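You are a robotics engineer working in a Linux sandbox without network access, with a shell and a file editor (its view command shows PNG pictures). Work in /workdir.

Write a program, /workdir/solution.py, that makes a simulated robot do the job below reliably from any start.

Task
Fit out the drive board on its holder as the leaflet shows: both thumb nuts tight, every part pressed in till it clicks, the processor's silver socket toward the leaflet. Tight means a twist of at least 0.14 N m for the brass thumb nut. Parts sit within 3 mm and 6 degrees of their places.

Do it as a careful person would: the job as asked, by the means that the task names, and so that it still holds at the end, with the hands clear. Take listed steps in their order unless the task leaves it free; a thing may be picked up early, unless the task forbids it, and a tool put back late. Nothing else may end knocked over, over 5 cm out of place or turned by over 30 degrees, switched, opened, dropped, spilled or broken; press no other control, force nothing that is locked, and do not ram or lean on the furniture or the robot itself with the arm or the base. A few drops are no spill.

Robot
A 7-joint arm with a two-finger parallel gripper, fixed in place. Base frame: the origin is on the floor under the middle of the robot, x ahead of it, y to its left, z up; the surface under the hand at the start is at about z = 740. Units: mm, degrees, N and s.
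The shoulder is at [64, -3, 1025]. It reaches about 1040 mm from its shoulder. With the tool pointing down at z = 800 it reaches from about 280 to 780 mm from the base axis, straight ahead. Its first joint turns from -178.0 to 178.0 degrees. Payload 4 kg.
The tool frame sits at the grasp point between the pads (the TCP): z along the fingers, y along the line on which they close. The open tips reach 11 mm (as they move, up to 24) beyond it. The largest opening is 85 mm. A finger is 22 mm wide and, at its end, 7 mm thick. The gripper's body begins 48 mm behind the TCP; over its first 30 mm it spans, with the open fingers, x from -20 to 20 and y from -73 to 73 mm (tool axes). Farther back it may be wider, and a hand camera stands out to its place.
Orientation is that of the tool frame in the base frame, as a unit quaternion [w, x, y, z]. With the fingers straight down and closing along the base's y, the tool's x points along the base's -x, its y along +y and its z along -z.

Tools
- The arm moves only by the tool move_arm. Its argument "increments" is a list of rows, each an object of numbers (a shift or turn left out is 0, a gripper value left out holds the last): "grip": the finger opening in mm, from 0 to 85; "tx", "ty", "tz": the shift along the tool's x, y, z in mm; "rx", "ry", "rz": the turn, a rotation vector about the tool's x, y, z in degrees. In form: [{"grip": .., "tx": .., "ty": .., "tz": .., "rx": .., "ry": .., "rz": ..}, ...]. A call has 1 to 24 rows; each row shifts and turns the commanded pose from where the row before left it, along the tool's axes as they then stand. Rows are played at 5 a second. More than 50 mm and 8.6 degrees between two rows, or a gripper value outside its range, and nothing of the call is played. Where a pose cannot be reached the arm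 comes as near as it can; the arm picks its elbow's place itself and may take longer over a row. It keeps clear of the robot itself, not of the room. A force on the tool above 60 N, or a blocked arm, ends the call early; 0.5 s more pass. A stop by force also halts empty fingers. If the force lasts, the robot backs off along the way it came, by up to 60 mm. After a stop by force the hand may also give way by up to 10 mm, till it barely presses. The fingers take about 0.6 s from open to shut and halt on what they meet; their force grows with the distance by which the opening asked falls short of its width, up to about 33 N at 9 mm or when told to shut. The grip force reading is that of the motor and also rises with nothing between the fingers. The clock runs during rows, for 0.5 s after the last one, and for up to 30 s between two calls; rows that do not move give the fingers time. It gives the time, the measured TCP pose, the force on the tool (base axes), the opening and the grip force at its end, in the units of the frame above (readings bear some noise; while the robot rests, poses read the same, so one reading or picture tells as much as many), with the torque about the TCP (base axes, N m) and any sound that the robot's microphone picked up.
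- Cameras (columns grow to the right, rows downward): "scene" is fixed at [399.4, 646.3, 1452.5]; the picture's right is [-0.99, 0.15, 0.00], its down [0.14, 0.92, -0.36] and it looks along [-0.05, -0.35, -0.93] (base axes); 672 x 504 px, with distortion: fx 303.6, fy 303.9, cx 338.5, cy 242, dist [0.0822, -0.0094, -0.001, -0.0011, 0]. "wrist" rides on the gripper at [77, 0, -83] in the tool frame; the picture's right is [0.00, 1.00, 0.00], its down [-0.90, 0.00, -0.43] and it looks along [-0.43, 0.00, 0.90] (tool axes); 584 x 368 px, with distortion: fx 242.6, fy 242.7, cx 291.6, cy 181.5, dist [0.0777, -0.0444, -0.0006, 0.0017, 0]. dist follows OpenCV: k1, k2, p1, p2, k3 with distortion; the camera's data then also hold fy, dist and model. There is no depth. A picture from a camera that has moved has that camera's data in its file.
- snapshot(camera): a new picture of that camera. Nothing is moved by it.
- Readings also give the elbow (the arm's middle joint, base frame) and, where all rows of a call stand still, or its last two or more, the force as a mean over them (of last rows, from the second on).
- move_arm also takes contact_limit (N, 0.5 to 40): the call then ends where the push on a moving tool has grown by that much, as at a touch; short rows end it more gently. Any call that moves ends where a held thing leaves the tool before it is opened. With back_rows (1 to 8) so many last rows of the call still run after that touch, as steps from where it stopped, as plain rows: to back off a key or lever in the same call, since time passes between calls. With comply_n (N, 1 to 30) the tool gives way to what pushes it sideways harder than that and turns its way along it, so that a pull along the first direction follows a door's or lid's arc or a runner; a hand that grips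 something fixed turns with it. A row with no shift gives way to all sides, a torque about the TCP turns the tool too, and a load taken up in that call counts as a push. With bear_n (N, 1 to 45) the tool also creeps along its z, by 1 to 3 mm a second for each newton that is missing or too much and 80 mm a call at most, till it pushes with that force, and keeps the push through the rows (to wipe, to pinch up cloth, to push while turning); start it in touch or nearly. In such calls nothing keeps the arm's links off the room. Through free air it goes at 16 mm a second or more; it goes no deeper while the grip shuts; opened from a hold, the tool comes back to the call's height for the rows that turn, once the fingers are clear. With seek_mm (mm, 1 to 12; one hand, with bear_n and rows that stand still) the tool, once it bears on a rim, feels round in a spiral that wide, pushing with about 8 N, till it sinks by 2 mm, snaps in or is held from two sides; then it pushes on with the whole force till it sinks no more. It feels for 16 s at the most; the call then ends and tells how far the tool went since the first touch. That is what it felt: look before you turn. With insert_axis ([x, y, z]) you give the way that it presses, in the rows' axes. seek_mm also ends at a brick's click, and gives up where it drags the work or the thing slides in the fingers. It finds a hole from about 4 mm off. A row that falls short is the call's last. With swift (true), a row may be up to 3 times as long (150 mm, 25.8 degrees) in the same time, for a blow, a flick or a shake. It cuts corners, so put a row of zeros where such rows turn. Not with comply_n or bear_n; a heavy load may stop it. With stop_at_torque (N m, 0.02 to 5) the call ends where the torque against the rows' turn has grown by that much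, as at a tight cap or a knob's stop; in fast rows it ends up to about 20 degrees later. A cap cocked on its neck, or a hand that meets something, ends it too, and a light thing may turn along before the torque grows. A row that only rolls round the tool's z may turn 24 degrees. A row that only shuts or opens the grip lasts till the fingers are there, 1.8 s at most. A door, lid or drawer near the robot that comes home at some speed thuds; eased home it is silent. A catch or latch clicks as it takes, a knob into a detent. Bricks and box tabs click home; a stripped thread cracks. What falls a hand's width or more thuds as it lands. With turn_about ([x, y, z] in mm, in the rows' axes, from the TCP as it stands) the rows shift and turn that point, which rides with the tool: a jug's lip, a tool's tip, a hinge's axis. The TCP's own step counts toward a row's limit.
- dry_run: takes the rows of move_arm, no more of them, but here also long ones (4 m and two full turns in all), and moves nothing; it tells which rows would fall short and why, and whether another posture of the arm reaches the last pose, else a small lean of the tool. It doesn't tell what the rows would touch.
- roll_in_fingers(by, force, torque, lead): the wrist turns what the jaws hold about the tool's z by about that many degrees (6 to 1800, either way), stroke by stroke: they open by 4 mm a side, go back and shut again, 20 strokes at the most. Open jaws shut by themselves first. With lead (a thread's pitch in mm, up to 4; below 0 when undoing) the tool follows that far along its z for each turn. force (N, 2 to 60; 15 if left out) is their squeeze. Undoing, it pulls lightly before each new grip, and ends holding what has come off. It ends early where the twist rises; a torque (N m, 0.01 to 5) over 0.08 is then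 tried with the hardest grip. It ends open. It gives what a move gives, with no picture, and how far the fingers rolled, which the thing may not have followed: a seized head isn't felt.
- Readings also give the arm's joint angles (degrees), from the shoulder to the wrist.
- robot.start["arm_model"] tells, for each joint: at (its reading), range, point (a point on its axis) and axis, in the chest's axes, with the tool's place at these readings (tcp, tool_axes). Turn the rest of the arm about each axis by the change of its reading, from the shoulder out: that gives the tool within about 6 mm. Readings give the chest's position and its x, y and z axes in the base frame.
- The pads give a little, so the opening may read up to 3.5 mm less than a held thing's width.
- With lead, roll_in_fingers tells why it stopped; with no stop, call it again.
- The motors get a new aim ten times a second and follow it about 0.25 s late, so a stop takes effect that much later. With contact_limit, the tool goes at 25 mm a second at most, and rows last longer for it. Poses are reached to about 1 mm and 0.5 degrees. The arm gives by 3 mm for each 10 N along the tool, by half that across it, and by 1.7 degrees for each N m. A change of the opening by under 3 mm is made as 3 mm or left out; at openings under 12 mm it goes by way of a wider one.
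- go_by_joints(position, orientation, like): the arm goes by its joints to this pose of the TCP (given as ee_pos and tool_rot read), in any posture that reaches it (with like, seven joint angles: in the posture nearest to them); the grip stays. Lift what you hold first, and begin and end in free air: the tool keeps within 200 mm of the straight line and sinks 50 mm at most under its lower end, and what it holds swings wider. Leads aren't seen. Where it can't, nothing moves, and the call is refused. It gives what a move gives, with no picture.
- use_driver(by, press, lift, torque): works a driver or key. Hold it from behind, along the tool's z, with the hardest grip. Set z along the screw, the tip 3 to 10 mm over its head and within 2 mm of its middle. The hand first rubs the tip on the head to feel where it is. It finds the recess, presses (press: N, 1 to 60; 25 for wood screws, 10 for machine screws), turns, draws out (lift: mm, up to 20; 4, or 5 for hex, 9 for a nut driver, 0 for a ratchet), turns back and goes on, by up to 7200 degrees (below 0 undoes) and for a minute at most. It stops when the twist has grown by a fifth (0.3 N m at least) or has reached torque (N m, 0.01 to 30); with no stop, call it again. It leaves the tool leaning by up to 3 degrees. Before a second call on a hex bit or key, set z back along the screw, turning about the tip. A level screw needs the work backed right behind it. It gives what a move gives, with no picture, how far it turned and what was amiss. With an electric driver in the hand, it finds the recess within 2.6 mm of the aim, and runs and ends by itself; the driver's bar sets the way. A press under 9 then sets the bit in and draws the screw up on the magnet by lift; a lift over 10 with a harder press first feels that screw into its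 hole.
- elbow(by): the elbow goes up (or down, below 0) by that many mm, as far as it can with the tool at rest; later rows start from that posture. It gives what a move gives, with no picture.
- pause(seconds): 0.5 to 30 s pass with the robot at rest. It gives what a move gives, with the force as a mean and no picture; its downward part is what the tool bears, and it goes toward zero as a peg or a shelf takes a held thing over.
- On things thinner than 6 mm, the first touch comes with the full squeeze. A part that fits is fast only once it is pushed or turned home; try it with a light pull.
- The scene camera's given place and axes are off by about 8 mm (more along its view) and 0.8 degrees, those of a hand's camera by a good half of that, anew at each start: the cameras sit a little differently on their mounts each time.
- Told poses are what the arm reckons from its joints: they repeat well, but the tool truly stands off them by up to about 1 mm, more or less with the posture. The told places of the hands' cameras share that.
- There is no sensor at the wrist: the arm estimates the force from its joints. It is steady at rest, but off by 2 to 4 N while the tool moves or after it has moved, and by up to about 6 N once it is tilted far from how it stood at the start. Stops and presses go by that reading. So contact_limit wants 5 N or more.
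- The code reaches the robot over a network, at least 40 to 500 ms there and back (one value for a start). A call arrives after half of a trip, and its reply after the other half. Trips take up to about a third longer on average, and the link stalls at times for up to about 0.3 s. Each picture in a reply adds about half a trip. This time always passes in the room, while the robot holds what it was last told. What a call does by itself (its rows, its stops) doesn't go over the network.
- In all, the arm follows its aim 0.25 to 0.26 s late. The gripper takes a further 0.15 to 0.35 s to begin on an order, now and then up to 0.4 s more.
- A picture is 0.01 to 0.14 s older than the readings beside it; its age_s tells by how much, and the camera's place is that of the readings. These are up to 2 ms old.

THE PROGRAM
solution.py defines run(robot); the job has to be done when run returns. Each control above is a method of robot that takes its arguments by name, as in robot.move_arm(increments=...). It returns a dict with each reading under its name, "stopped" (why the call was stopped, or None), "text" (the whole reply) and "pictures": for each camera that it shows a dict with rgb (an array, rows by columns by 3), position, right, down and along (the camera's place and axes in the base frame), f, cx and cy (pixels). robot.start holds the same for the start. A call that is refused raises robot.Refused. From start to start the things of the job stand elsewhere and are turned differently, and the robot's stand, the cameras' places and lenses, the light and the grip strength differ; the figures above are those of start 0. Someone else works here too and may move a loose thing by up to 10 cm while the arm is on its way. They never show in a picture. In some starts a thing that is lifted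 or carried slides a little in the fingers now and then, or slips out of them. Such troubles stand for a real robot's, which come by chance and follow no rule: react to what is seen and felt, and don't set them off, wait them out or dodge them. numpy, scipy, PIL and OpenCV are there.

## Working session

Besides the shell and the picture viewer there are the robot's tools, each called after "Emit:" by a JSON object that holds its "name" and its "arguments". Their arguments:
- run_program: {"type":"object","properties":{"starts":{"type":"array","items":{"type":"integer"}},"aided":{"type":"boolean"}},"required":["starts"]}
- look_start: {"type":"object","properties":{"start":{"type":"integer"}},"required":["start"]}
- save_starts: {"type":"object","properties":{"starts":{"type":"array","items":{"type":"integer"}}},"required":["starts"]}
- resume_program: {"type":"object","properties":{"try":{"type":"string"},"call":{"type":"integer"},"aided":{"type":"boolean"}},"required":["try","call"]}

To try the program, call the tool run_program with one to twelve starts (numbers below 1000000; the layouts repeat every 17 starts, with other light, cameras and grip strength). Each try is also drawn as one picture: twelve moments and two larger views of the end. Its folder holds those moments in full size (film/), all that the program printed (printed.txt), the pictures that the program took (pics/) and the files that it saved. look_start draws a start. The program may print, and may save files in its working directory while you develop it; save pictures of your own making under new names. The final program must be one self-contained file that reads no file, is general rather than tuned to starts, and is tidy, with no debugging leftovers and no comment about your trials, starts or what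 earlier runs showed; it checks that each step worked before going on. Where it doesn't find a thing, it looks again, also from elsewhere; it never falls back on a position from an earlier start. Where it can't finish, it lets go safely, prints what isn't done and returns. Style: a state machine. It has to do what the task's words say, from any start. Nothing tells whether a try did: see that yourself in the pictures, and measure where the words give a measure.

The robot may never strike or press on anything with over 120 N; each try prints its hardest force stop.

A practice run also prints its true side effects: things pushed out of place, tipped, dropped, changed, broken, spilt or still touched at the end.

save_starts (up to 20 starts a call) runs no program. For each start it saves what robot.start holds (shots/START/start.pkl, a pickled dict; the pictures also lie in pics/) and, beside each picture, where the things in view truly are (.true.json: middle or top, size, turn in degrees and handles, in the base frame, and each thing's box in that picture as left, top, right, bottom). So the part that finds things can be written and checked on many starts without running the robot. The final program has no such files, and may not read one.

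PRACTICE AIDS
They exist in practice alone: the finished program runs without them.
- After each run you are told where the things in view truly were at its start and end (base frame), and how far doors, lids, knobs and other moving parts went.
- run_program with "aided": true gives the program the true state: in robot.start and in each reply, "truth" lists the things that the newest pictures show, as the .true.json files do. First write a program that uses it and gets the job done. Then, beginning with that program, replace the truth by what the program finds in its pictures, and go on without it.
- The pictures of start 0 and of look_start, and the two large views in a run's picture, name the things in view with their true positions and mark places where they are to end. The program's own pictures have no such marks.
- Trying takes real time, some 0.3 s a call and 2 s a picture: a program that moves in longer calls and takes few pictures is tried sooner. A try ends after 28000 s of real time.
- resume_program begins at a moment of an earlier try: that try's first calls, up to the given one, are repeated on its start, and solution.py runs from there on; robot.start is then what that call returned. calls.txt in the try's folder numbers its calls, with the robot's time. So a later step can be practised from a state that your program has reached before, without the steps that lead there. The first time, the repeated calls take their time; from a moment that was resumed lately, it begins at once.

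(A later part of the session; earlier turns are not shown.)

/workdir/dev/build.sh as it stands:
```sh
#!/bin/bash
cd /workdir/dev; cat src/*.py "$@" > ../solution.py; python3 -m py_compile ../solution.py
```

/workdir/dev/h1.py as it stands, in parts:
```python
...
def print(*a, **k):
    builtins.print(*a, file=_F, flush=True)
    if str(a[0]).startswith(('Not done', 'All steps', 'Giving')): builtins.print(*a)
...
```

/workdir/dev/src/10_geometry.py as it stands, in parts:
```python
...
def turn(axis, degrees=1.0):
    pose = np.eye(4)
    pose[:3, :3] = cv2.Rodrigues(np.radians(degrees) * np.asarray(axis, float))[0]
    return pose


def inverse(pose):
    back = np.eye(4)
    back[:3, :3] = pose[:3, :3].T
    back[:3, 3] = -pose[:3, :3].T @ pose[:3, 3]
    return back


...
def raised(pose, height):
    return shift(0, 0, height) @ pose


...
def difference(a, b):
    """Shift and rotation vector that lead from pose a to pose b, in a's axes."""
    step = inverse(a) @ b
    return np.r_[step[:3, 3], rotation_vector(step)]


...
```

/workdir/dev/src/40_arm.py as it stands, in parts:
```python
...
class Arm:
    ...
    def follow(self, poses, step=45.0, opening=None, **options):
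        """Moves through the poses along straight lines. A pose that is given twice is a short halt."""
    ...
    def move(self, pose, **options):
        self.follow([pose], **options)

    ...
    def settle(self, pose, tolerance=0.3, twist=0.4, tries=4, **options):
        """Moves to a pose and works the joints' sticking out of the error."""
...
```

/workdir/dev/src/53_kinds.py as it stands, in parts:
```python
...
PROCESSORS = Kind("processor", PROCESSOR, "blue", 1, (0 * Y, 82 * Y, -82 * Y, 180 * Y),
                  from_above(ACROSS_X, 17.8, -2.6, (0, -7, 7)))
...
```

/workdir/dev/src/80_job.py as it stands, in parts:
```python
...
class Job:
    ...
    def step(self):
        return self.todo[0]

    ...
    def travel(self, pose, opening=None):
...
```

```bash
cd /workdir/dev; cat src/30_fit.py src/65_locate.py src/66_recognise.py
```

```text
# ---------------------------------------------------------------------------
# Fitting a shape's pose to pictures
# ---------------------------------------------------------------------------

# Colour against the table's; least shade of a flank and of a face that looks up; greatest shade; how far the hue may stray.
MATERIALS = {
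    "brass": ((0.80, 0.56, 0.14), 0.1, 0.5, 2.2, 0.15),
    "gleam": ((0.95, 0.73, 0.27), 0.2, 0.55, 1.9, 0.4),
    "gold": ((0.80, 0.72, 0.52), 0.4, 0.7, 1.7, 0.15),
    "pin": ((0.90, 0.76, 0.43), 0.2, 0.55, 1.8, 0.15),
    "solder": ((1.2, 1.1, 1.15), 0.2, 0.6, 1.7, 0.25),
    "steel": ((1.0, 1.0, 1.0), 0.15, 0.4, 1.9, 0.06),
    "black": ((0.25, 0.25, 0.24), 0.1, 0.1, 1.7, 0.04),
    "rubber": ((0.25, 0.25, 0.25), 0.1, 0.1, 3.5, 0.05),
    "grey": ((0.74, 0.74, 0.75), 0.25, 0.75, 1.4, 0.04),
    "stone": ((0.7, 0.7, 0.71), 0.25, 0.7, 1.3, 0.04),
    "white": ((1.0, 1.0, 0.97), 0.25, 0.65, 1.7, 0.05),
    "red": ((0.88, 0.25, 0.23), 0.2, 0.6, 1.4, 0.14),
    "purple": ((0.54, 0.30, 0.78), 0.2, 0.6, 1.4, 0.12),
    "blue": ((0.42, 0.50, 0.75), 0.3, 0.6, 1.4, 0.14),
    "orange": ((1.14, 0.63, 0.36), 0.3, 0.7, 1.4, 0.15),
    "yellow": ((1.2, 1.0, 0.38), 0.3, 0.7, 1.3, 0.17),
    "green": ((0.42, 0.80, 0.49), 0.25, 0.7, 1.4, 0.1),
    "board": ((0.12, 0.42, 0.2), 0.3, 0.3, 2.0, 0.2),
}
MISFIT = 0.2
FREE_ROWS = 192

# A picture with the pose of some frame in the camera's frame, and the known bodies (in that frame) that it shows.
Sight = namedtuple("Sight", "image lens eye blur bodies")


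class Patch:
    """The part of a sight round a shape, to be compared with drawings of that shape."""

    def __init__(self, sight, shape, pose, margin, fine=4, focus=None):
        self.sight, self.shape = sight, shape
        points = shape.corners if focus is None else focus
        self.window = Window(sight.lens, sight.lens.project(carry(sight.eye @ pose, points)), margin, sight.blur, fine)
        self.usable = min(self.window.width, self.window.height) > margin + 3
        self.image = self.window.cut(sight.image)
        self.others = [(other, sight.eye @ where) for other, where in sight.bodies]
        names = shape.materials + [name for other, _ in sight.bodies for name in other.materials]
        self.hue = np.array([MATERIALS[name][0] for name in names])
        self.dimmest, self.dimmest_up, self.brightest, self.stray = np.array([MATERIALS[name][1:] for name in names]).T
        self.upness = np.hstack([np.zeros(len(shape.materials))] + [other.normals @ where[2, :3] for other, where in sight.bodies])
        self.background = None

    def bodies(self, pose):
        return [(self.shape, self.sight.eye @ pose)] + self.others

    def compare(self, pose, gap=None):
        """Draws the shape in the colours that suit the picture best and returns the misfit.

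        With gap, the background is taken anew from the pixels that far from the shape."""
        self.order, n_paints = drawing_order(self.bodies(pose))
        shares = self.window.coverage(self.bodies(pose), self.order, n_paints)
        self.cover = shares[..., 1:1 + len(self.shape.materials)].sum(2)
        self.open = shares[..., 0] > 0.97
        if gap is not None:
            clear = ~grown(self.cover > 0.5, gap + self.sight.blur) & self.open
            self.background = fill_in(self.image, clear, 1.0 + 0.4 * gap)
        wanted = (self.image - shares[..., :1] * self.background).reshape(-1, 3)
        mix = shares[..., 1:].reshape(len(wanted), -1)
        colours = np.linalg.solve(mix.T @ mix + 0.5 * np.eye(n_paints - 1), mix.T @ wanted + 0.4 * self.hue)
        self.upness[:len(self.shape.materials)] = self.shape.normals @ pose[2, :3]
        shade = np.clip((colours * self.hue).sum(1) / (self.hue ** 2).sum(1),
                        np.interp(self.upness, (0.2, 1), (0, 1)) * (self.dimmest_up - self.dimmest) + self.dimmest, self.brightest)
        stray = colours - shade[:, None] * self.hue
        allowed = np.minimum(1, self.stray / (np.linalg.norm(stray, axis=1) + 1e-6))
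        self.colours = shade[:, None] * self.hue + allowed[:, None] * stray
        self.residual = wanted - mix @ self.colours
        self.errors = (self.residual ** 2).sum(1) / MISFIT ** 2
        return float(np.log1p(self.errors).sum())

    def equations(self, pose, neighbours):
        """Normal equations for a step from the last compared pose toward pairs of neighbouring poses."""
        def drawn(where):
            return self.window.painted(self.bodies(where), self.order, self.colours, self.background)
        slopes = np.stack([(drawn(ahead) - drawn(behind)).reshape(-1, 3) / 2 for ahead, behind in neighbours], -1)
        weighted = (slopes / (1 + self.errors[:, None, None])).reshape(-1, len(neighbours)) / MISFIT ** 2
        return weighted.T @ slopes.reshape(-1, len(neighbours)), weighted.T @ self.residual.ravel()


def moved_about(pose, centre, six):
    return shift(centre) @ nudge(six) @ shift(-centre) @ pose


def refine(patches, pose, freedom, gaps, stiffness=0.0):
    """Gauss-Newton steps along the rows of freedom (shift and turn), one for each background gap.

    Returns the pose and how firmly the pictures hold it along those rows."""
    shape = patches[0].shape
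    distance = np.mean([norm(carry(patch.sight.eye @ pose, shape.middle)) for patch in patches])
    pixel = distance / patches[0].sight.lens.focal[0]
    arm = np.radians(norm(shape.high - shape.low) / 3)
    freedom = np.asarray(freedom, float)
    probes = 0.4 * pixel / np.hypot(np.linalg.norm(freedom[:, :3], axis=1), arm * np.linalg.norm(freedom[:, 3:], axis=1))
    springs = np.broadcast_to(stiffness, len(freedom)) * probes ** 2
    gone = np.zeros(len(freedom))
    for index, gap in enumerate(gaps):
        centre = carry(pose, shape.middle)
        neighbours = [(moved_about(pose, centre, row), moved_about(pose, centre, -row))
                      for row in freedom * probes[:, None]]
        firmness, pull = np.diag(springs + 0.05), -springs * gone
        for patch in patches:
            patch.compare(pose, gap)
            matrix, vector = patch.equations(pose, neighbours)
            firmness, pull = firmness + matrix, pull + vector
        step = np.linalg.solve(firmness, pull) * (1.5 if index < len(gaps) - 2 else 1.0)
        step *= min(1, 5 / (np.abs(step).max() + 1e-9))
        gone += step
        pose = moved_about(pose, centre, (step * probes) @ freedom)
    return pose, firmness / np.outer(probes, probes)


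# Points of a body, the pixels they show at, and for each a direction (over its scatter) in which that pixel counts.
Marks = namedtuple("Marks", "points pixels weights")


def joined(many):
    return Marks(*[np.vstack([np.empty((0, width))] + [marks[i] for marks in many]) for i, width in enumerate((3, 2, 2))])


def mark_errors(marks, lens, pose):
    return ((lens.project(carry(pose, marks.points)) - marks.pixels) * marks.weights).sum(1)


def landmark(sight, shape, pose, anchor):
    """Where a small shape shows in the picture, as marks on its anchor."""
    patch = Patch(sight, shape, pose, 9)
    if not patch.usable:
        return joined([])
    found, firmness = refine([patch], pose, np.c_[sight.eye[:2, :3], np.zeros((2, 3))], (3, 2.5, 2, 1.5, 1.5))
    point = carry(sight.eye @ found, anchor)
    values, vectors = np.linalg.eigh(firmness * (point[2] / sight.lens.focal[0]) ** 2)
    return Marks(np.array([anchor] * 2), np.array([sight.lens.project(point)] * 2), (vectors / np.sqrt(0.01 + 1 / values)).T)


def edge_marks(feature, lens, pose, start, end, outward, search, count, scatter=0.4):
    """Marks along a straight edge, where the feature image rises most on the way outward."""
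    points = np.linspace(start, end, count)
    pixels, onward, beyond = [lens.project(carry(pose, points + step)) for step in (0, unit(np.subtract(end, start)), outward)]
    along = (onward - pixels) / (np.linalg.norm(onward - pixels, axis=1, keepdims=True) + 1e-9)
    across = along[:, ::-1] * [1, -1]
    across *= np.sign(((beyond - pixels) * across).sum(1, keepdims=True))
    offsets = np.arange(-search - 2, search + 2.01, 0.5)
    grid = (pixels[:, None, None] + offsets[None, :, None, None] * across[:, None, None]
            + np.arange(-1.5, 1.6)[None, None, :, None] * along[:, None, None]).astype(np.float32)
    samples = cv2.remap(feature, grid.reshape(count, -1, 2), None, cv2.INTER_CUBIC).reshape(count, -1, 4).mean(2)
    rises = np.array([np.convolve(row, [1, 2, 2, 0, -2, -2, -1], "valid") for row in samples]) / 5
    best = rises[:, 1:-1].argmax(1) + 1
    before, peak, after = [rises[np.arange(count), best + i] for i in (-1, 0, 1)]
    found = offsets[3 + best] + 0.25 * (before - after) / np.minimum(before - 2 * peak + after, -1e-6)
    inside = ((grid > 1) & (grid < [lens.width - 2, lens.height - 2])).all((1, 2, 3))
    good = inside & (peak > 0.08) & (peak >= np.maximum(before, after))
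    return Marks(points[good], (pixels + found[:, None] * across)[good], across[good] / scatter)


def outline_marks(feature, lens, pose, size, heights, search, both_rims=True):
    """Marks along the silhouette of a flat rectangular plate."""
    eye = inverse(pose)[:3, 3]
    found = []
    for outward, along in ((X, Y), (-X, Y), (Y, X), (-Y, X)):
        reach, length = abs(outward[:2] @ size) / 2, abs(along[:2] @ size) / 2 - 4
        flank_shows = outward @ eye > reach
        middle = outward * reach + Z * heights[0 if flank_shows and both_rims else 1]
        found.append(edge_marks(feature, lens, pose, middle - along * length, middle + along * length, outward,
                                search, int(length / 3), 1.2 if flank_shows else 0.5))
    return joined(found)


def clear_of_hand(pixels):
    """Whether these pixels of the wrist camera lie beyond the fingers and the gripper's body."""
    return (pixels[..., 1] < FREE_ROWS) & (pixels[..., 1] > 0)


def chosen(marks, keep):
    return Marks(*[column[keep] for column in marks])


# ---------------------------------------------------------------------------
# Measuring the holder, the camera and the board
# ---------------------------------------------------------------------------

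def holder_marks(view, pose, search, with_posts=True):
    sight = view.sight()
    marks = [outline_marks(view.image.mean(2), view.lens, sight.eye @ pose, HOLDER_SIZE, (0, HOLDER_THICKNESS), search)]
    for at, stud in POSTS.items():
        anchor = np.array([*at, POST_TOP])
        if with_posts and view.shows(carry(pose, anchor), 10):
            marks.append(landmark(sight._replace(eye=sight.eye @ pose), Shape(post(at, stud)), np.eye(4), anchor))
    marks = joined(marks)
    return chosen(marks, clear_of_hand(marks.pixels) & (carry(sight.eye @ pose, marks.points)[:, 2] > 50))


def calibrate(views, holder):
    """Fits the camera's mount to views of the holder from all round.

    Returns the holder's pose and the median error in pixels."""
    optics = views[0].optics
    scatter = np.r_[5, 5, 6, 0.6, 0.6, 0.6, 20, 20, 0.7, 5, np.tile([0.25, 0.25, 0.25, 0.05, 0.05, 0.05], len(views))]

    def apply(unknowns):
        """Sets the mount; returns the holder's pose, and that pose as each view sees it."""
        values = unknowns * scatter
        optics.mount = shift(values[:3]) @ TOLD_MOUNT @ turn(values[3:6])
        pose = shift(values[6:9]) @ holder @ turn(Z, values[9])
        return pose, [view.hand @ inverse(view.hand @ nudge(own)) @ pose for view, own in zip(views, values[10:].reshape(-1, 6))]

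    def errors(unknowns):
        return np.hstack([mark_errors(found, view.lens, inverse(view.camera) @ pose)
                          for view, pose, found in zip(views, apply(unknowns)[1], marks)])

    unknowns = np.zeros(len(scatter))
    for search in (16, 8, 3, 2.5):
        marks = [holder_marks(view, pose, search, search < 5) for view, pose in zip(views, apply(unknowns)[1])]
        unknowns = robust_fit(errors, unknowns, search / 2)
    error = float(np.median(np.abs(errors(unknowns))))
    return apply(unknowns)[0], error


def robust_fit(errors, unknowns, tolerance, steps=3):
    """Least squares that discounts errors beyond the tolerance. The unknowns are expected within about 1 of zero."""
    for _ in range(steps):
        now = errors(unknowns)
        slopes = np.array([errors(unknowns + 0.01 * axis) - now for axis in np.eye(len(unknowns))]).T / 0.01
        step = np.zeros(len(unknowns))
        for _ in range(6):
            weighted = slopes.T / (1 + ((now + slopes @ step) / tolerance) ** 2)
            step = -np.linalg.solve(weighted @ slopes + np.eye(len(step)), weighted @ now + unknowns)
        unknowns = unknowns + step
    return unknowns


def locate_board(view, guess, scatter, extras=None, searches=(3, 2.5), hidden=None):
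    """The board's pose, and the share of the marks that agree with it.

    extras: solids that stand on the sockets; hidden: pixels that show something in front of the board."""
    sight, feature = view.sight(), -3 * greenness(view.image)
    scatter = np.asarray(scatter, float)
    unknowns = np.zeros(6)
    for search in searches:
        eye = sight.eye @ guess @ nudge(unknowns * scatter)
        marks = [outline_marks(feature, view.lens, eye, BOARD_SIZE, (-BOARD_THICKNESS, 0), search, False)]
        for at, solids in SOCKETS.items():
            anchor = np.array([*at, 6.0])
            if search == searches[-1] and view.shows(carry(view.camera @ eye, anchor), 8):
                shape = Shape(shifted(solids, *at, 0) + (extras or {}).get(at, []))
                marks.append(landmark(sight._replace(eye=eye), shape, np.eye(4), anchor))
        marks = joined(marks)
        marks = chosen(marks, clear_of_hand(marks.pixels) & (carry(eye, marks.points)[:, 2] > 40))

        def errors(unknowns):
            return mark_errors(marks, view.lens, sight.eye @ guess @ nudge(unknowns * scatter))

        unknowns = robust_fit(errors, unknowns, search / 2.5)
    return guess @ nudge(unknowns * scatter), float((np.abs(errors(unknowns)) < 1.5).sum() / (len(marks.points) + 5))


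def right_way_round(view, board):
    """Of the two poses that suit the board's outline, the one that has its black sockets where the picture has them."""
    spots = np.array([(x + dx, y + dy, 8) for (x, y), solids in SOCKETS.items() if solids[0][0] == "black"
                      for dx, dy in itertools.product((-3, 3), (-6, 0, 6))], float)

    def green(pose):
        pixels = view.pixels(carry(pose, spots)).astype(np.float32)[None]
        return np.clip(cv2.remap(greenness(view.image), pixels, None, cv2.INTER_LINEAR), 0, 0.1).mean()

    return min(board, board @ turn(Z, 180), key=green)


# ---------------------------------------------------------------------------
# Recognising a part on the table
# ---------------------------------------------------------------------------

FLAT = np.eye(6)[[0, 1, 5]]
Match = namedtuple("Match", "flaw kind pose")


def freedom_on_table(kind, pose):
    return FLAT[:2] if kind.turns == 0 and abs(pose[2, 2]) > 0.99 else FLAT


def surroundings(sight, shape, spot, radius, fine):
    cube = np.array(list(itertools.product((-radius, radius), (-radius, radius), (0, 20))))
    return Patch(sight, shape, shift(spot), 3, fine, cube)


def polish(views, bodies, kind, pose):
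    """Fits a part that rests on the table to the views."""
    patches = [Patch(view.sight(bodies), kind.shape, pose, 11) for view in views]
    patches = [patch for patch in patches if patch.usable]
    return refine(patches, pose, freedom_on_table(kind, pose), (4, 3, 2.5, 2, 1.5, 1.5))[0] if patches else pose


def judge(views, bodies, spot, entries):
    """Matches for (kind, pose) entries, the best first.

    The flaw is the share of the thing's colours left unexplained, plus the share of its detail outside the outline."""
    flaws, away = np.zeros(len(entries)), shift(spot + 2000 * X)
    for view in views:
        patches = [surroundings(view.sight(bodies), kind.shape, spot, 27, 3) for kind, _ in entries]
        first = patches[0]
        if not first.usable:
            return []
        first.compare(away, 0)
        covered = first.window.cut(view.silhouette([(kind.shape, pose) for kind, pose in entries]))
        busy = first.window.cut(view.busy) & first.open
        background = fill_in(first.image, first.open & ~grown(busy, 1.5), 2.5)
        _, labels = cv2.connectedComponents((covered | busy).astype(np.uint8))
        region = grown(np.isin(labels, labels[covered]), 2.5)
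        grey = first.image.mean(2)
        detail = np.clip(abs(cv2.GaussianBlur(grey, (0, 0), 0.7) - cv2.GaussianBlur(grey, (0, 0), 1.8)) - 0.012, 0, 0.03)
        detail *= region & ~grown(~first.open, 2)

        def misfit(patch, pose):
            patch.background = background
            patch.compare(pose)
            return np.log1p(patch.errors[region.ravel()]).sum()

        bare = misfit(first, away) + 1
        for index, (patch, (_, pose)) in enumerate(zip(patches, entries)):
            flaws[index] += misfit(patch, pose) / bare + detail[~grown(patch.cover > 0.3, 3)].sum() / (detail.sum() + 0.1)
    return sorted((Match(flaw / len(views), *entry) for flaw, entry in zip(flaws, entries)), key=lambda match: match.flaw)


def likely_poses(view, bodies, kind, spot, rests, count):
    """The poses of a part of that kind, lying near the spot on one of these sides, that suit the picture best."""
    sight = view.sight(bodies)
    soft = sight._replace(image=cv2.GaussianBlur(sight.image, (0, 0), 1.4), blur=np.hypot(sight.blur, 1.4))
    patch = surroundings(soft, kind.shape, spot, norm(kind.shape.high - kind.shape.low) / 2 + 3, 2)
    if not patch.usable:
        return []
    patch.background = fill_in(patch.window.cut(sight.image), ~grown(patch.window.cut(view.busy), 2), 4)
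    found = []
    for rest in rests:
        span = 360 if abs(rest[2, 2]) < 0.99 else 360 // kind.turns if kind.turns else 1
        trials = []
        for yaw in range(0, span, 30):
            pose = shift(spot) @ turn(Z, yaw) @ rest
            pose, _ = refine([patch], pose, freedom_on_table(kind, pose), (None,) * 4)
            trials.append((patch.compare(pose), pose))
        distinct = []
        for _, pose in sorted(trials, key=lambda trial: trial[0]):
            if len(distinct) < count and all(norm(difference(pose, other)[3:]) > 25 for other in distinct):
                distinct.append(pose)
        found += [(kind, polish([view], bodies, kind, pose)) for pose in distinct]
    return found


def recognise(view, bodies, spot, kind, rivals):
    """The best match for what lies at a spot: a part of that kind on any side, or a rival on its usual side."""
    entries = (likely_poses(view, bodies, kind, spot, kind.rests[:1], 3) + likely_poses(view, bodies, kind, spot, kind.rests[1:], 1)
               + [entry for rival in rivals for entry in likely_poses(view, bodies, rival, spot, rival.rests[:1], 1)])
    matches = judge([view], bodies, spot, entries) if entries else []

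    def doubt(match):
        usual = match.kind.slant(match.pose) < 5 or match.pose[2, :3] @ match.kind.rests[0][2, :3] > 0.99
        return match.flaw * (1 if usual else 1.15)

    return min(matches, key=doubt, default=None)
```

```bash
cd /workdir/dev; cat > o_nonuts.py <<'E'

STEPS = STEPS[:1] + STEPS[3:]
E
cat > o_exp.py <<'E'

_ins = Job.insert
def insert(self):
    kind = self.step.kind
    if kind is not PROCESSORS or DEV.get('exp'): return _ins(self)
    DEV['exp'] = 1
    tool = self.move.goal @ inverse(self.hold)
    self.travel(raised(tool, kind.entry + 10))
    def say(n): print('   X', n, difference(self.move.goal, self.arm.pose @ self.hold), 'F', self.arm.force, DEV['reply']['torque'], DEV['t'])
    for yaw in (0, -0.6, 0.6, -1.2, 1.2):
        self.arm.settle(raised(tool, kind.entry + 2) @ turn(Z, yaw), 0.2, 0.15, 6); say('hover %s' % yaw)
        self.arm.move(raised(self.arm.aim, -7), step=3.5); say('down')
        self.arm.move(raised(self.arm.aim, 7))
    self.arm.settle(raised(tool, kind.entry + 2), 0.2, 0.15, 6); say('hover')
    self.arm.move(raised(self.arm.aim, -7), step=3.5); say('down')
    a = self.arm.aim
    self.arm.follow([a @ turn(Z, y) for y in (1, 2, 1, 0, -1, -2, -1, 0)]); say('wiggled')
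    for i in range(3):
        self.arm.move(raised(self.arm.aim, -2.5)); say('deeper')
    return self.press
Job.insert = insert
E
./build.sh h1.py o_nonuts.py o_exp.py
```

```text
(no output)
```

Emit:
{"name": "run_program", "arguments": {"starts": [2,4], "aided": true}}

```text
start 2: the program ran to its end; ended at 248 s after 163 calls; force stops 0; side effects: none; picture: runs/031_start2/film.png
truly, at the start (base frame, mm): green drive board middle [533.0, 477.0, 754.0], turned 106.0 degrees; brass thumb nut middle [504.0, 206.0, 747.0], turned -150.0 degrees; brass thumb nut middle [647.0, 382.0, 747.0], turned -108.0 degrees; blue processor module middle [542.0, 44.0, 747.0], turned 89.0 degrees; red motor driver middle [715.0, 171.0, 747.0], turned 86.0 degrees; purple motor driver middle [749.0, 12.0, 747.0], turned -121.0 degrees; white motor driver middle [506.0, 282.0, 747.0], turned -129.0 degrees; orange relay middle [418.0, 16.0, 748.0], turned -49.0 degrees; round buzzer middle [390.0, 207.0, 749.0], turned -133.0 degrees; yellow fuse middle [607.0, -90.0, 742.0], turned 59.0 degrees; green terminal block middle [589.0, -35.0, 746.0], turned 101.0 degrees; green terminal block middle [762.0, 206.0, 746.0], turned 147.0 degrees; grey speed knob middle [796.0, 354.0, 748.0], turned -119.0 degrees; small gripper middle [565.0, -155.0, 801.0], turned -90.0 degrees; wooden gripper stand middle [565.0, -155.0, 786.0], turned -90.0 degrees; grey fuse stand middle [740.0, 120.0, 744.0], turned -90.0 degrees
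truly, at the end (base frame, mm): green drive board middle [621.0, 196.0, 772.0], turned -90.0 degrees; brass thumb nut middle [504.0, 206.0, 747.0], turned -150.0 degrees; brass thumb nut middle [647.0, 382.0, 747.0], turned -108.0 degrees; blue processor module middle [623.0, 262.0, 772.0], turned -90.0 degrees; red motor driver middle [715.0, 171.0, 747.0], turned 86.0 degrees; purple motor driver middle [749.0, 12.0, 747.0], turned -121.0 degrees; white motor driver middle [506.0, 282.0, 747.0], turned -129.0 degrees; orange relay middle [418.0, 16.0, 748.0], turned -49.0 degrees; round buzzer middle [390.0, 207.0, 749.0], turned -133.0 degrees; yellow fuse middle [607.0, -90.0, 742.0], turned 59.0 degrees; green terminal block middle [589.0, -35.0, 746.0], turned 101.0 degrees; green terminal block middle [762.0, 206.0, 746.0], turned 147.0 degrees; grey speed knob middle [796.0, 354.0, 748.0], turned -119.0 degrees
truly, parts that move: flat brown box lid flap turns from 90 (shut) to 0 (open) degrees: 0 at the start, 0 to 0 on the way, 0 at the end
Giving up: the processor does not click
Not done: processor, red driver, purple driver, white driver, buzzer, relay, fuse, first terminal block, second terminal block, knob

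start 4: the program ran to its end; ended at 155 s after 70 calls; force stops 0; side effects: db board is still touched; picture: runs/031_start4/film.png
truly, at the start (base frame, mm): green drive board middle [702.0, 347.0, 754.0], turned 19.0 degrees; brass thumb nut middle [598.0, 137.0, 747.0], turned 127.0 degrees; blue processor module middle [754.0, -35.0, 747.0], turned 161.0 degrees; red motor driver middle [550.0, 15.0, 747.0], turned 73.0 degrees; purple motor driver middle [573.0, 73.0, 747.0], turned -79.0 degrees; white motor driver middle [632.0, -25.0, 747.0], turned 137.0 degrees; orange relay middle [625.0, -110.0, 748.0], turned 4.0 degrees; round buzzer middle [659.0, 36.0, 749.0], turned -56.0 degrees; yellow fuse middle [707.0, -122.0, 742.0], turned 21.0 degrees; green terminal block middle [837.0, -25.0, 746.0], turned 45.0 degrees; green terminal block middle [868.0, 125.0, 746.0], turned -149.0 degrees; grey speed knob middle [686.0, -45.0, 748.0], turned -124.0 degrees; small gripper middle [665.0, -205.0, 801.0], turned -90.0 degrees; wooden gripper stand middle [665.0, -205.0, 786.0], turned -90.0 degrees; grey fuse stand middle [840.0, 70.0, 744.0], turned -90.0 degrees
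truly, at the end (base frame, mm): green drive board middle [669.0, 347.0, 774.0], turned 19.0 degrees; brass thumb nut middle [598.0, 137.0, 747.0], turned 127.0 degrees; brass thumb nut middle [836.0, 317.0, 747.0], turned 91.0 degrees; blue processor module middle [754.0, -35.0, 747.0], turned 161.0 degrees; red motor driver middle [550.0, 15.0, 747.0], turned 73.0 degrees; purple motor driver middle [573.0, 73.0, 747.0], turned -79.0 degrees; white motor driver middle [632.0, -25.0, 747.0], turned 137.0 degrees; orange relay middle [625.0, -110.0, 748.0], turned 4.0 degrees; round buzzer middle [659.0, 36.0, 749.0], turned -56.0 degrees; yellow fuse middle [707.0, -122.0, 742.0], turned 21.0 degrees; green terminal block middle [837.0, -25.0, 746.0], turned 45.0 degrees; green terminal block middle [868.0, 125.0, 746.0], turned -149.0 degrees; grey speed knob middle [686.0, -45.0, 748.0], turned -124.0 degrees; grey fuse stand middle [840.0, 70.0, 744.0], turned -90.0 degrees; board leaflet middle [1027.0, 90.0, 873.0], turned -90.0 degrees
truly, parts that move: flat brown box lid flap turns from 90 (shut) to 0 (open) degrees: 0 at the start, 0 to 0 on the way, 0 at the end
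Not done: board, processor, red driver, purple driver, white driver, buzzer, relay, fuse, first terminal block, second terminal block, knob
```

```bash
cd /workdir/runs; cut -c1-190 031_start2/dbg.txt | sed -n '12,70p'; echo; cut -c1-220 031_start4/dbg.txt | head -40
```

```text
[147] plan processor: FIT c3 w17.8 lean -0>-0 from [543.06  43.25] to [622.38 260.81]
   v26 refit (array([ 0.  , -0.1 ,  0.  ,  0.  ,  0.  , -0.24]), 'err [ 0.44 -0.74  0.  ] yaw 89.0 tilt 0') flaw 0.56
   gripped 18.0 [ 0.    0.29 -0.14 -0.23  0.    0.  ]
   v27 align share 0.70 [-0.04  0.06  0.09 -0.1   0.01  0.11] 18.0 err [-0.13 -0.9  -0.32] yaw -90.0 tilt 0
   X hover 0 [-0.26  0.69  9.03 -0.02  0.22 -0.1 ] F [-0.8 -0.1 -1. ] [-0.12, -0.26, 0.21] 181.4
   X down [-0.22  0.98  5.93  0.21  0.1  -0.1 ] F [-1.3 -0.9  5.5] [-0.15, -0.32, 0.25] 182.6
   X hover -0.6 [-0.07  0.99  9.03 -0.02  0.22  0.94] F [-0.3  0.6  0.2] [-0.24, -0.03, 0.19] 188.9
   X down [-0.03  0.46  6.53  0.44  0.1   0.71] F [-1.6  0.6  8.9] [-0.3, -0.06, 0.3] 190.1
   X hover 0.6 [-0.06  0.66  8.23 -0.36  0.22 -0.55] F [-1.4 -0.2  0.1] [-0.23, -0.39, 0.03] 196.6
   X down [-0.5   0.83  6.63  0.09  0.33 -0.55] F [-1.6 -0.7  7.8] [-0.15, -0.43, 0.12] 197.6
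   X hover -1.2 [ 0.43  0.06  9.23 -0.36  0.21  0.94] F [-1.2 -0.1 -0.1] [-0.21, -0.31, 0.15] 204.1
   X down [ 0.17  0.49  6.53 -0.02  0.1   0.94] F [-2.7 -1.3  7.3] [-0.33, -0.33, 0.14] 205.3
   X hover 1.2 [ 0.48  0.63  8.23  0.09  0.11 -1.01] F [-1.4  0.2 -0.2] [-0.28, -0.23, 0.23] 211.8
   X down [-0.02  1.32  6.63  0.32  0.11 -1.01] F [-2.5 -0.7  6.4] [-0.24, -0.42, 0.22] 212.8
   X hover [ 0.03 -0.67  8.13  0.1  -0.01  0.02] F [-0.8  0.3 -0.2] [-0.19, -0.25, 0.09] 219.1
   X down [-0.58  0.77  6.03  0.21 -0.01  0.02] F [-1.7  0.5  7.1] [-0.32, -0.6, 0.2] 220.2
   X wiggled [-0.27  0.89  5.63 -0.02  0.22  0.25] F [-1.1  0.1  4.9] [-0.25, -0.16, 0.38] 222.4
   X deeper [-0.28  0.89  5.63 -0.02 -0.01  0.13] F [-3.  -1.4  8.5] [-0.35, -0.14, 0.33] 223.2
   X deeper [-0.32  0.88  5.53  0.21  0.1   0.13] F [-3.9 -1.  12.5] [-0.38, -0.19, 0.32] 224.0
   X deeper [-0.32  0.88  5.53  0.21  0.1   0.13] F [-5.1 -1.6 15.6] [-0.39, -0.22, 0.31] 224.8
   push at [1.07 0.32 5.53] F [-7.  -2.6 20.2] w 18.0
   push at [-0.73 -0.02  5.13] F [-6.3 -2.9 11.2] w 0.0
   push at [-0.93 -0.02  4.93] F [-10.9  -4.5  19.7] w 0.0
   push at [-1.93  0.28  3.53] F [-14.3  -6.2  25.4] w 0.0
   push at [-2.23  0.28  3.13] F [-16.7  -7.1  31.7] w 0.0
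Giving up: the processor does not click
[240 v28] finish processor
Not done: processor, red driver, purple driver, white driver, buzzer, relay, fuse, first terminal block, second terminal block, knob
end t 248.1 cpu 16

[8 v0] survey board
[44 v9] measure_holder board
   holder [720.26 145.16 739.96] [-0.15  8.32  3.67]
[111] plan board: FIT c11 w30 lean -5>-5 from [702.16 346.59] to [720.26 145.16]
   v22 refit (array([0.19, 0.12, 0.17, 0.11, 0.08, 0.05]), 'err [ 0.29 -0.22 -0.62] yaw 19.0 tilt 0') flaw 0
   gripped 30.0 [-0.04 -0.   -0.29 -0.    0.44 -0.  ]
   v23 align share 0.46 [-0.   -6.93  2.57 12.78  2.32  0.52] 30.0 err [-9.56 -0.2   1.7 ] yaw -90.0 tilt 0
Interrupted: the arm fell short of a pose
[132 v24] recover board
Interrupted: the arm fell short of a pose
[138 v24] recover board
Interrupted: the arm fell short of a pose
[140 v24] recover board
Interrupted: the arm fell short of a pose
[142 v24] recover board
Interrupted: the arm fell short of a pose
[144 v24] recover board
Interrupted: the arm fell short of a pose
[146 v24] recover board
Interrupted: the arm fell short of a pose
[148 v24] recover board
Interrupted: the arm fell short of a pose
[150 v24] recover board
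Interrupted: the arm fell short of a pose
[151 v24] recover board
Interrupted: the arm fell short of a pose
[153 v24] finish board
Interrupted: the arm fell short of a pose
Not done: board, processor, red driver, purple driver, white driver, buzzer, relay, fuse, first terminal block, second terminal block, knob
end t 155.2 cpu 8
```

View /workdir/runs/031_start2/film.png

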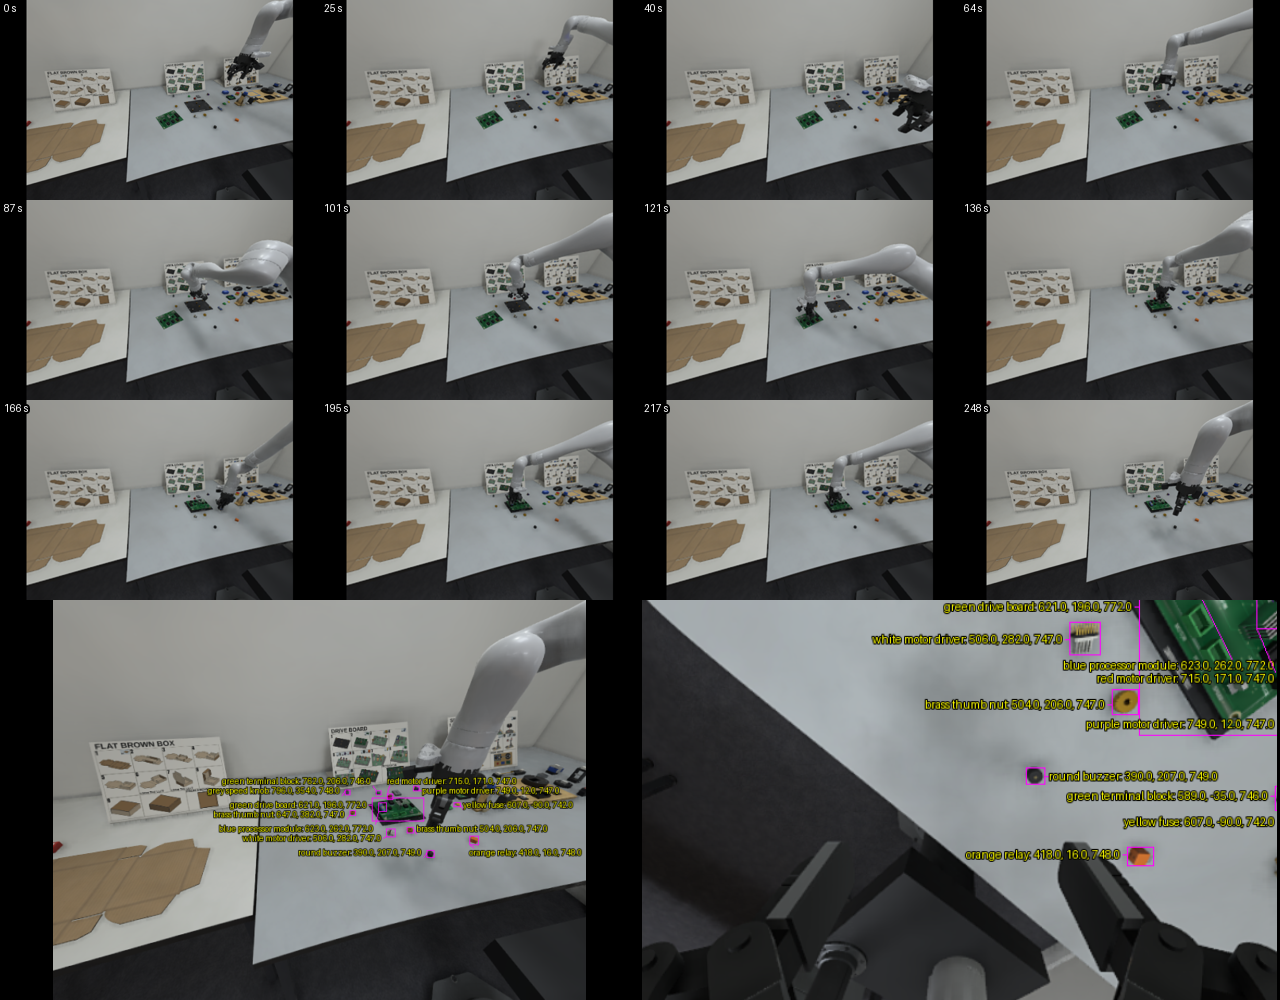

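```bash
cd /workdir/runs; ls | tr '\n' ' '; for r in 016* 017*; do echo == $r; cut -c1-200 $r/printed.txt | tail -22; done; ls 031_start2/film
```

```text
002_start1 003_start0 004_start0 005_start0 007_start0 008_start0 009_start0 010_start0 011_start0 012_start0 013_start0 014_start0 015_start0 016_start0 017_start0 018_start0 019_start0 020_start0 021_start0 022_start0 023_start1 023_start4 024_start0 024_start10 024_start11 024_start12 024_start13 024_start2 024_start3 024_start5 024_start6 024_start7 024_start8 024_start9 025_start14 025_start15 025_start16 026_start2 026_start5 027_start2 028_start2 029_start2 030_start2 031_start2 031_start4 == 016_start0
[([570.0, 225.0, 781.0], -163.0, 0)] [([570.0, 195.0, 772.0], -90.0, 0)] [569.2  224.9  803.6   60.26]
[([571.0, 226.0, 780.0], 91.0, 1)] [570.3  225.5  802.8  -46.67]
(-1.5, 0) [-0.9  0.4] 7.0 -> [-0.8  0.5] 7.0 [ 0.5 -0.5  4.4] None
(-0.75, 0) [-0.6  0.5] 6.8 -> [-0.6  0.6] 6.8 [-0.1 -0.1  4.5] None
(0, 0) [0.3 0. ] 6.7 -> [0.4 0. ] 6.7 [2.1 0.3 5.7] None
(0.75, 0) [ 0.8 -0.2] 6.8 -> [ 0.9 -0.2] 6.8 [ 0.  -1.5  2.9] None
(1.5, 0) [ 1.2 -0.1] 6.6 -> [1.2 0.2] 6.6 [-0.9  0.9  4.1] None
(2.25, 0) [2.5 0.1] 6.6 -> [2.9 0.3] 6.6 [ 0.6 -0.1  2.3] None
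(0.5, -2) [ 0.8 -2.6] 6.3 -> [ 0.9 -2.5] 6.3 [ 1.1 -0.5  2.1] None
(0.5, -1.3) [ 0.  -1.2] 5.1 -> [ 0.  -1.2] 5.1 [1.5 1.  4.1] None
(0.5, -0.7) [ 0.4 -0.8] 5.4 -> [ 0.4 -0.7] 5.4 [-0.7 -1.3  4.9] None
(0.5, 0.7) [0.7 0.6] 6.5 -> [0.7 0.7] 6.5 [ 0.2 -0.6  5.8] None
(0.5, 1.3) [1.  1.7] 6.3 -> [0.8 1.6] 6.3 [0.7 0.2 4.6] None
(0.5, 2) [0.5 1.7] 6.1 -> [0.6 1.7] 6.0 [ 1.2 -0.6  5.5] None
[([571.0, 227.0, 781.0], 90.0, 0)] [570.6  227.5  803.7  -46.67]
== 017_start0
[([570.0, 225.0, 781.0], -163.0, 0)] [([570.0, 195.0, 772.0], -90.0, 0)] [569.2  224.9  803.6   60.26]
[([570.0, 225.0, 780.0], 91.0, 1)] [568.8  224.6  802.3  -46.67]
(0, 0) [0.3 0.2] 5.4 -> [0.4 0.3] 1.8 [2.9 0.5 2. ] None
(-1.8, 0) [-0.2 -0.1] 1.7 -> [-0.2  0. ] 1.5 [ 1.9 -0.1  6. ] None
(-1.2, 0) [-0.6 -0.2] 1.7 -> [-0.7 -0.2] 1.5 [ 0.6 -1.7  5.5] None
(-0.6, 0) [-0.3 -0.2] 1.5 -> [-0.4 -0.2] 1.4 [ 1.1 -0.4  6.6] None
(0, 0) [0.1 0. ] 1.5 -> [0.1 0.1] 1.2 [-1.5 -1.2  5.8] None
(0.6, 0) [0.  0.2] 2.1 -> [0.1 0.2] 1.8 [-0.3 -0.9  7.6] None
(1.2, 0) [0.4 0. ] 6.0 -> [0.6 0.1] 6.1 [-3.8 -1.6  5.8] None
(1.8, 0) [2.3 1. ] 6.7 -> [2.3 0.9] 6.7 [0.  0.5 7.1] None
(0, -1.8) [ 0.1 -2. ] 6.8 -> [ 0.3 -2. ] 6.8 [ 0.2 -1.9  7.8] None
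(0, -1.2) [ 0.6 -1. ] 6.7 -> [ 0.7 -1. ] 6.7 [-1.2 -1.3  6. ] None
(0, -0.6) [-0.4  0.1] 1.2 -> [0.  0.2] 1.0 [-1.9 -1.5  8.7] None
(0, 0.6) [-0.1 -0.1] 1.3 -> [0.2 0.1] 1.1 [-0.2  0.   6.1] None
(0, 1.2) [0.2 1.5] 6.7 -> [0.2 1.5] 6.7 [ 1.2 -0.1  5.7] None
[([570.0, 225.0, 780.0], 90.0, 0)] [569.6  225.   803.   -46.77]
00_0s.png
01_25s.png
02_40s.png
03_64s.png
04_87s.png
05_101s.png
06_121s.png
07_136s.png
08_166s.png
09_195s.png
10_217s.png
11_248s.png
```

```bash
cd /workdir/runs; for r in 009* 010* 011* 012* 013* 014*; do echo == $r; cut -c1-180 $r/printed.txt | tail -14; done; grep -n "" 031_start2/calls.txt | sed -n '85,163p' | awk '{printf "%s %s | ", $1,$2}'
```

```text
== 009_start0
hover t 65.2 [517.9, 271.4, 802.7] e [0.06 0.17 0.2  0.   0.11 0.  ] F [1.7, 1.2, 0.0] T [-0.29, 0.12, 0.0] w 21.1 33.2 [] ["joints allow a turn about the tool's z of"]
[([700.0, 376.0, 747.0], 135.0, 0), ([518.0, 272.0, 782.0], -140.0, 1)]
down t 67.2 [518.5, 270.8, 791.6] e [0. 0. 0. 0. 0. 0.] F [1.5, 1.6, -1.0] T [-0.43, 0.29, 0.1] w 21.1 32.7 ["stopped in row 1: the force on the tool changed by as much as was aske
4.7000000000000455
[([700.0, 376.0, 747.0], 135.0, 0), ([519.0, 271.0, 771.0], -139.0, 0)]
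roll t 125.4 [518.3, 270.6, 791.8] e [-0.2   0.2  -0.2   0.8   0.    0.35] F [2.7, -0.4, -0.3] T [-0.01, 0.25, 0.02] w 31.9 0.0 ['mean force: [2.64, -0.34, -0.22]', 'fingers rolled
4.899999999999977
[([700.0, 376.0, 747.0], 135.0, 0), ([519.0, 271.0, 770.0], -137.0, 0)]
roll t 184.5 [519.0, 270.4, 792.8] e [ 0.51  0.4  -1.2   1.49  0.11  0.12] F [2.1, 0.5, -0.9] T [-0.15, 0.27, 0.0] w 31.9 0.1 ['mean force: [2.09, 0.43, -1.0]', 'fingers rolled: 72
5.899999999999977
[([700.0, 376.0, 747.0], 135.0, 0), ([519.0, 271.0, 768.0], -135.0, 0)]
roll t 243.8 [518.5, 270.0, 794.3] e [ 0.02  0.8  -2.7   2.29  0.11  0.35] F [3.3, 0.8, 0.1] T [-0.15, 0.45, -0.06] w 31.6 0.0 ['mean force: [3.25, 0.65, 0.19]', 'fingers rolled: 7
7.399999999999977
[([700.0, 376.0, 747.0], 135.0, 0), ([519.0, 271.0, 767.0], -134.0, 0)]
== 010_start0
7.600000000000023
push t 304.3 [572.7, 261.8, 801.6] e [ 0.12 -0.01 -4.5   0.11  0.11  0.  ] F [1.4, -1.0, 7.1] T [0.02, 0.47, -0.03] w 14.9 33.3 [] ["joints allow a turn about the tool's z of"]
7.600000000000023
push t 305.4 [572.8, 261.8, 801.6] e [ 0.22 -0.01 -6.    0.23  0.11  0.  ] F [0.3, -1.7, 10.3] T [0.03, 0.5, -0.01] w 14.9 32.3 [] ["joints allow a turn about the tool's z of"]
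7.600000000000023
push t 306.4 [572.8, 261.8, 801.6] e [ 0.23 -0.01 -7.5   0.23  0.11  0.  ] F [-0.3, -2.0, 11.8] T [0.03, 0.51, 0.0] w 14.9 32.8 [] ["joints allow a turn about the tool's z of"]
7.600000000000023
push t 307.4 [572.9, 261.8, 801.5] e [ 0.34 -0.02 -8.9   0.23  0.11  0.  ] F [-1.3, -2.6, 15.0] T [0.02, 0.55, 0.0] w 14.9 32.9 [] ["joints allow a turn about the tool's z of"]
7.5
push t 308.4 [572.9, 261.8, 801.5] e [  0.34  -0.02 -10.4    0.23   0.11   0.  ] F [-1.8, -3.0, 16.5] T [0.02, 0.58, 0.0] w 14.9 32.6 [] ["joints allow a turn about the tool's z of
7.5
push t 309.4 [573.0, 261.8, 801.4] e [  0.45  -0.02 -11.8    0.23   0.11   0.  ] F [-1.0, -3.4, 19.2] T [0.04, 0.65, -0.02] w 14.9 32.5 [] ["joints allow a turn about the tool's z 
7.399999999999977
[([572.0, 263.0, 776.0], -90.0, 9)]
== 011_start0
flat w 32.9 z 762.5 762.4 F [-1.4 -0.8  4.1]
flat w 60.1 z 758.2 758.1 F [3.1 1.3 4.1]
15 expected 766.4092046578714
lean w 17.7 z 765.4 765.4 F [ 1.3 -1.   3.8]
30 expected 766.6252862524562
lean w 17.7 z 765.6 765.6 F [ 2.7 -1.3  3.3]
45 expected 765.026898589302
lean w 17.7 z 764.2 764.2 F [ 2.2 -1.7  5.1]
at t 324.2 [445.0, 322.4, 767.2] e [ 0.41 -0.02  2.83 -0.14  0.09 -0.25] F [1.8, 0.9, -0.9] T [-0.24, 0.19, 0.04] w 27.6 0.0 [] ["joints allow a turn about the tool's z of"]
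grip t 325.6 [445.0, 322.5, 767.8] e [ 0.51 -0.04  2.23 -0.22  0.17 -0.25] F [1.7, 1.2, 0.2] T [-0.32, 0.2, 0.08] w 21.7 0.1 ['mean force: [1.65, 1.14, 0.19]'] ['mean force', "join
grip t 327.0 [445.0, 322.5, 767.8] e [ 0.51 -0.04  2.23 -0.22  0.17 -0.25] F [1.5, 1.2, 0.2] T [-0.32, 0.18, 0.09] w 18.0 19.3 ['mean force: [1.66, 1.15, 0.17]'] ['mean force', "jo
grip t 328.5 [445.0, 322.5, 767.8] e [ 0.51 -0.04  2.23 -0.22  0.17 -0.25] F [1.7, 1.2, 0.1] T [-0.3, 0.19, 0.11] w 18.0 32.9 ['mean force: [1.65, 1.15, 0.18]'] ['mean force', "joi
lift t 330.5 [444.5, 322.8, 836.2] e [ 0.2  -0.6   2.29  0.09  0.08 -0.01] F [2.0, 2.1, -0.3] T [-0.37, 0.22, -0.01] w 18.0 32.6 [] ["joints allow a turn about the tool's z of"]
[([445.0, 322.0, 816.0], -6.0, 0)]
== 012_start0
14.600000000000136
push t 361.0 [572.2, 261.8, 803.0] e [ 0.16 -0.06 -9.5   0.11  0.   -0.11] F [-0.7, -2.1, 15.5] T [-0.17, 0.64, 0.01] w 0.0 22.5 []
14.500000000000114
push t 362.0 [572.0, 261.6, 802.9] e [ -0.05   0.15 -11.9    0.11   0.    -0.11] F [-1.7, -2.7, 18.8] T [-0.18, 0.69, 0.03] w 0.0 22.7 []
14.400000000000091
push t 363.0 [572.1, 261.6, 802.9] e [  0.04   0.16 -14.4    0.11  -0.11  -0.12] F [-3.1, -3.6, 23.5] T [-0.18, 0.82, 0.03] w 0.0 22.8 []
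14.400000000000091
push t 364.0 [572.1, 261.7, 802.8] e [  0.03   0.07 -16.8    0.11  -0.11  -0.12] F [-4.2, -4.2, 26.8] T [-0.19, 0.83, 0.02] w 0.0 23.0 []
14.300000000000068
push t 365.0 [572.2, 261.7, 802.8] e [  0.12   0.08 -19.3    0.11  -0.11  -0.12] F [-5.1, -4.7, 29.9] T [-0.23, 0.9, 0.03] w 0.0 23.1 []
14.300000000000068
push t 366.0 [572.2, 261.7, 802.7] e [  0.11   0.09 -21.7    0.23  -0.11  -0.12] F [-6.6, -5.6, 34.9] T [-0.23, 1.0, 0.04] w 0.0 22.9 []
14.20000000000016
[([571.0, 261.0, 772.0], -91.0, 10)]
== 013_start0
10.500000000000114
push t 371.2 [574.4, 258.4, 798.2] e [ 0.06  0.12 -7.91  0.11  0.23 -0.  ] F [-3.1, -1.8, 12.4] T [-0.05, 0.21, -0.02] w 0.0 22.8 ['heard: snap']
9.600000000000136
push t 372.2 [574.3, 258.4, 798.0] e [ -0.11   0.12 -10.2    0.11   0.23  -0.  ] F [-3.7, -2.6, 15.7] T [-0.01, 0.26, -0.03] w 0.0 23.1 []
9.400000000000091
push t 373.2 [574.3, 258.4, 797.9] e [ -0.18   0.13 -12.6    0.11   0.23  -0.  ] F [-5.5, -3.6, 20.5] T [-0.02, 0.29, -0.02] w 0.0 22.7 []
9.300000000000068
push t 374.3 [574.3, 258.4, 797.8] e [ -0.25   0.13 -15.     0.11   0.23  -0.  ] F [-6.5, -4.1, 23.7] T [-0.03, 0.33, -0.01] w 0.0 23.4 []
9.200000000000045
push t 375.2 [574.3, 258.4, 797.8] e [ -0.33   0.13 -17.5    0.11   0.34  -0.  ] F [-7.7, -4.7, 27.1] T [-0.04, 0.38, -0.01] w 0.0 22.6 []
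9.200000000000045
push t 376.2 [574.4, 258.5, 797.7] e [ -0.3    0.04 -19.9    0.11   0.34  -0.  ] F [-9.4, -5.6, 31.9] T [-0.09, 0.39, 0.0] w 0.0 23.3 []
9.100000000000136
[([574.0, 261.0, 769.0], -90.0, 0)]
== 014_start0
9.999772821502688
push t 527.9 [526.0, 153.8, 803.2] e [-1.57 -0.57 -9.9   0.02 -0.56  0.18] F [1.1, 0.7, 19.3] T [-0.03, 0.3, 0.1] w 18.9 33.1 []
10.099772821502711
push t 528.9 [526.5, 154.1, 802.8] e [ -2.15  -0.65 -12.     0.06  -0.67   0.18] F [1.4, 0.9, 22.3] T [-0.11, 0.3, 0.09] w 19.2 32.6 []
9.69977282150262
push t 529.9 [527.5, 154.6, 800.1] e [ -3.23  -0.92 -11.8    0.1   -0.78   0.18] F [4.4, -0.9, 20.2] T [0.1, 0.46, 0.1] w 18.9 31.9 []
6.999772821502688
push t 530.9 [528.7, 152.8, 794.6] e [-2.97 -3.09 -8.81  0.31 -0.7   0.18] F [5.0, -2.9, 12.8] T [0.23, -0.08, 0.12] w 18.9 32.7 []
1.4997728215026882
push t 531.9 [528.6, 152.5, 792.4] e [-2.7  -3.25 -9.11  0.14 -0.88  0.18] F [4.1, -3.6, 14.6] T [0.3, 0.05, 0.16] w 18.9 32.7 []
-0.7002271784973573
push t 532.9 [528.4, 152.4, 790.0] e [-2.48 -3.2  -9.21  0.31 -0.7   0.18] F [5.8, -3.3, 17.6] T [0.07, 0.31, 0.11] w 18.9 33.1 ['heard: snap']
-3.1002271784973345
[([529.0, 153.0, 775.0], -110.0, 0)]
85:85 170.9 | 86:86 173.5 | 87:87 173.6 | 88:88 175.7 | 89:89 176.6 | 90:90 177.4 | 91:91 178.2 | 92:92 179.0 | 93:93 179.8 | 94:94 180.6 | 95:95 181.4 | 96:96 182.6 | 97:97 183.4 | 98:98 184.2 | 99:99 184.9 | 100:100 185.7 | 101:101 186.5 | 102:102 187.3 | 103:103 188.1 | 104:104 188.9 | 105:105 190.1 | 106:106 190.9 | 107:107 191.7 | 108:108 192.6 | 109:109 193.4 | 110:110 194.2 | 111:111 195.0 | 112:112 195.8 | 113:113 196.6 | 114:114 197.6 | 115:115 198.4 | 116:116 199.2 | 117:117 200.0 | 118:118 200.8 | 119:119 201.6 | 120:120 202.5 | 121:121 203.3 | 122:122 204.1 | 123:123 205.3 | 124:124 206.1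 | 125:125 206.9 | 126:126 207.8 | 127:127 208.6 | 128:128 209.4 | 129:129 210.2 | 130:130 211.0 | 131:131 211.8 | 132:132 212.8 | 133:133 213.6 | 134:134 214.4 | 135:135 215.2 | 136:136 216.0 | 137:137 216.8 | 138:138 217.6 | 139:139 218.3 | 140:140 219.1 | 141:141 220.2 | 142:142 222.4 | 143:143 223.2 | 144:144 224.0 | 145:145 224.8 | 146:146 225.8 | 147:147 226.6 | 148:148 228.1 | 149:149 229.9 | 150:150 231.1 | 151:151 231.9 | 152:152 232.7 | 153:153 233.5 | 154:154 234.3 | 155:155 235.1 | 156:156 236.1 | 157:157 237.3 | 158:158 238.3 | 159:159 239.3 | 160:160 240.1 | 161:161 241.1 | 162:162 246.5 | 163:163 248.1 | 
```

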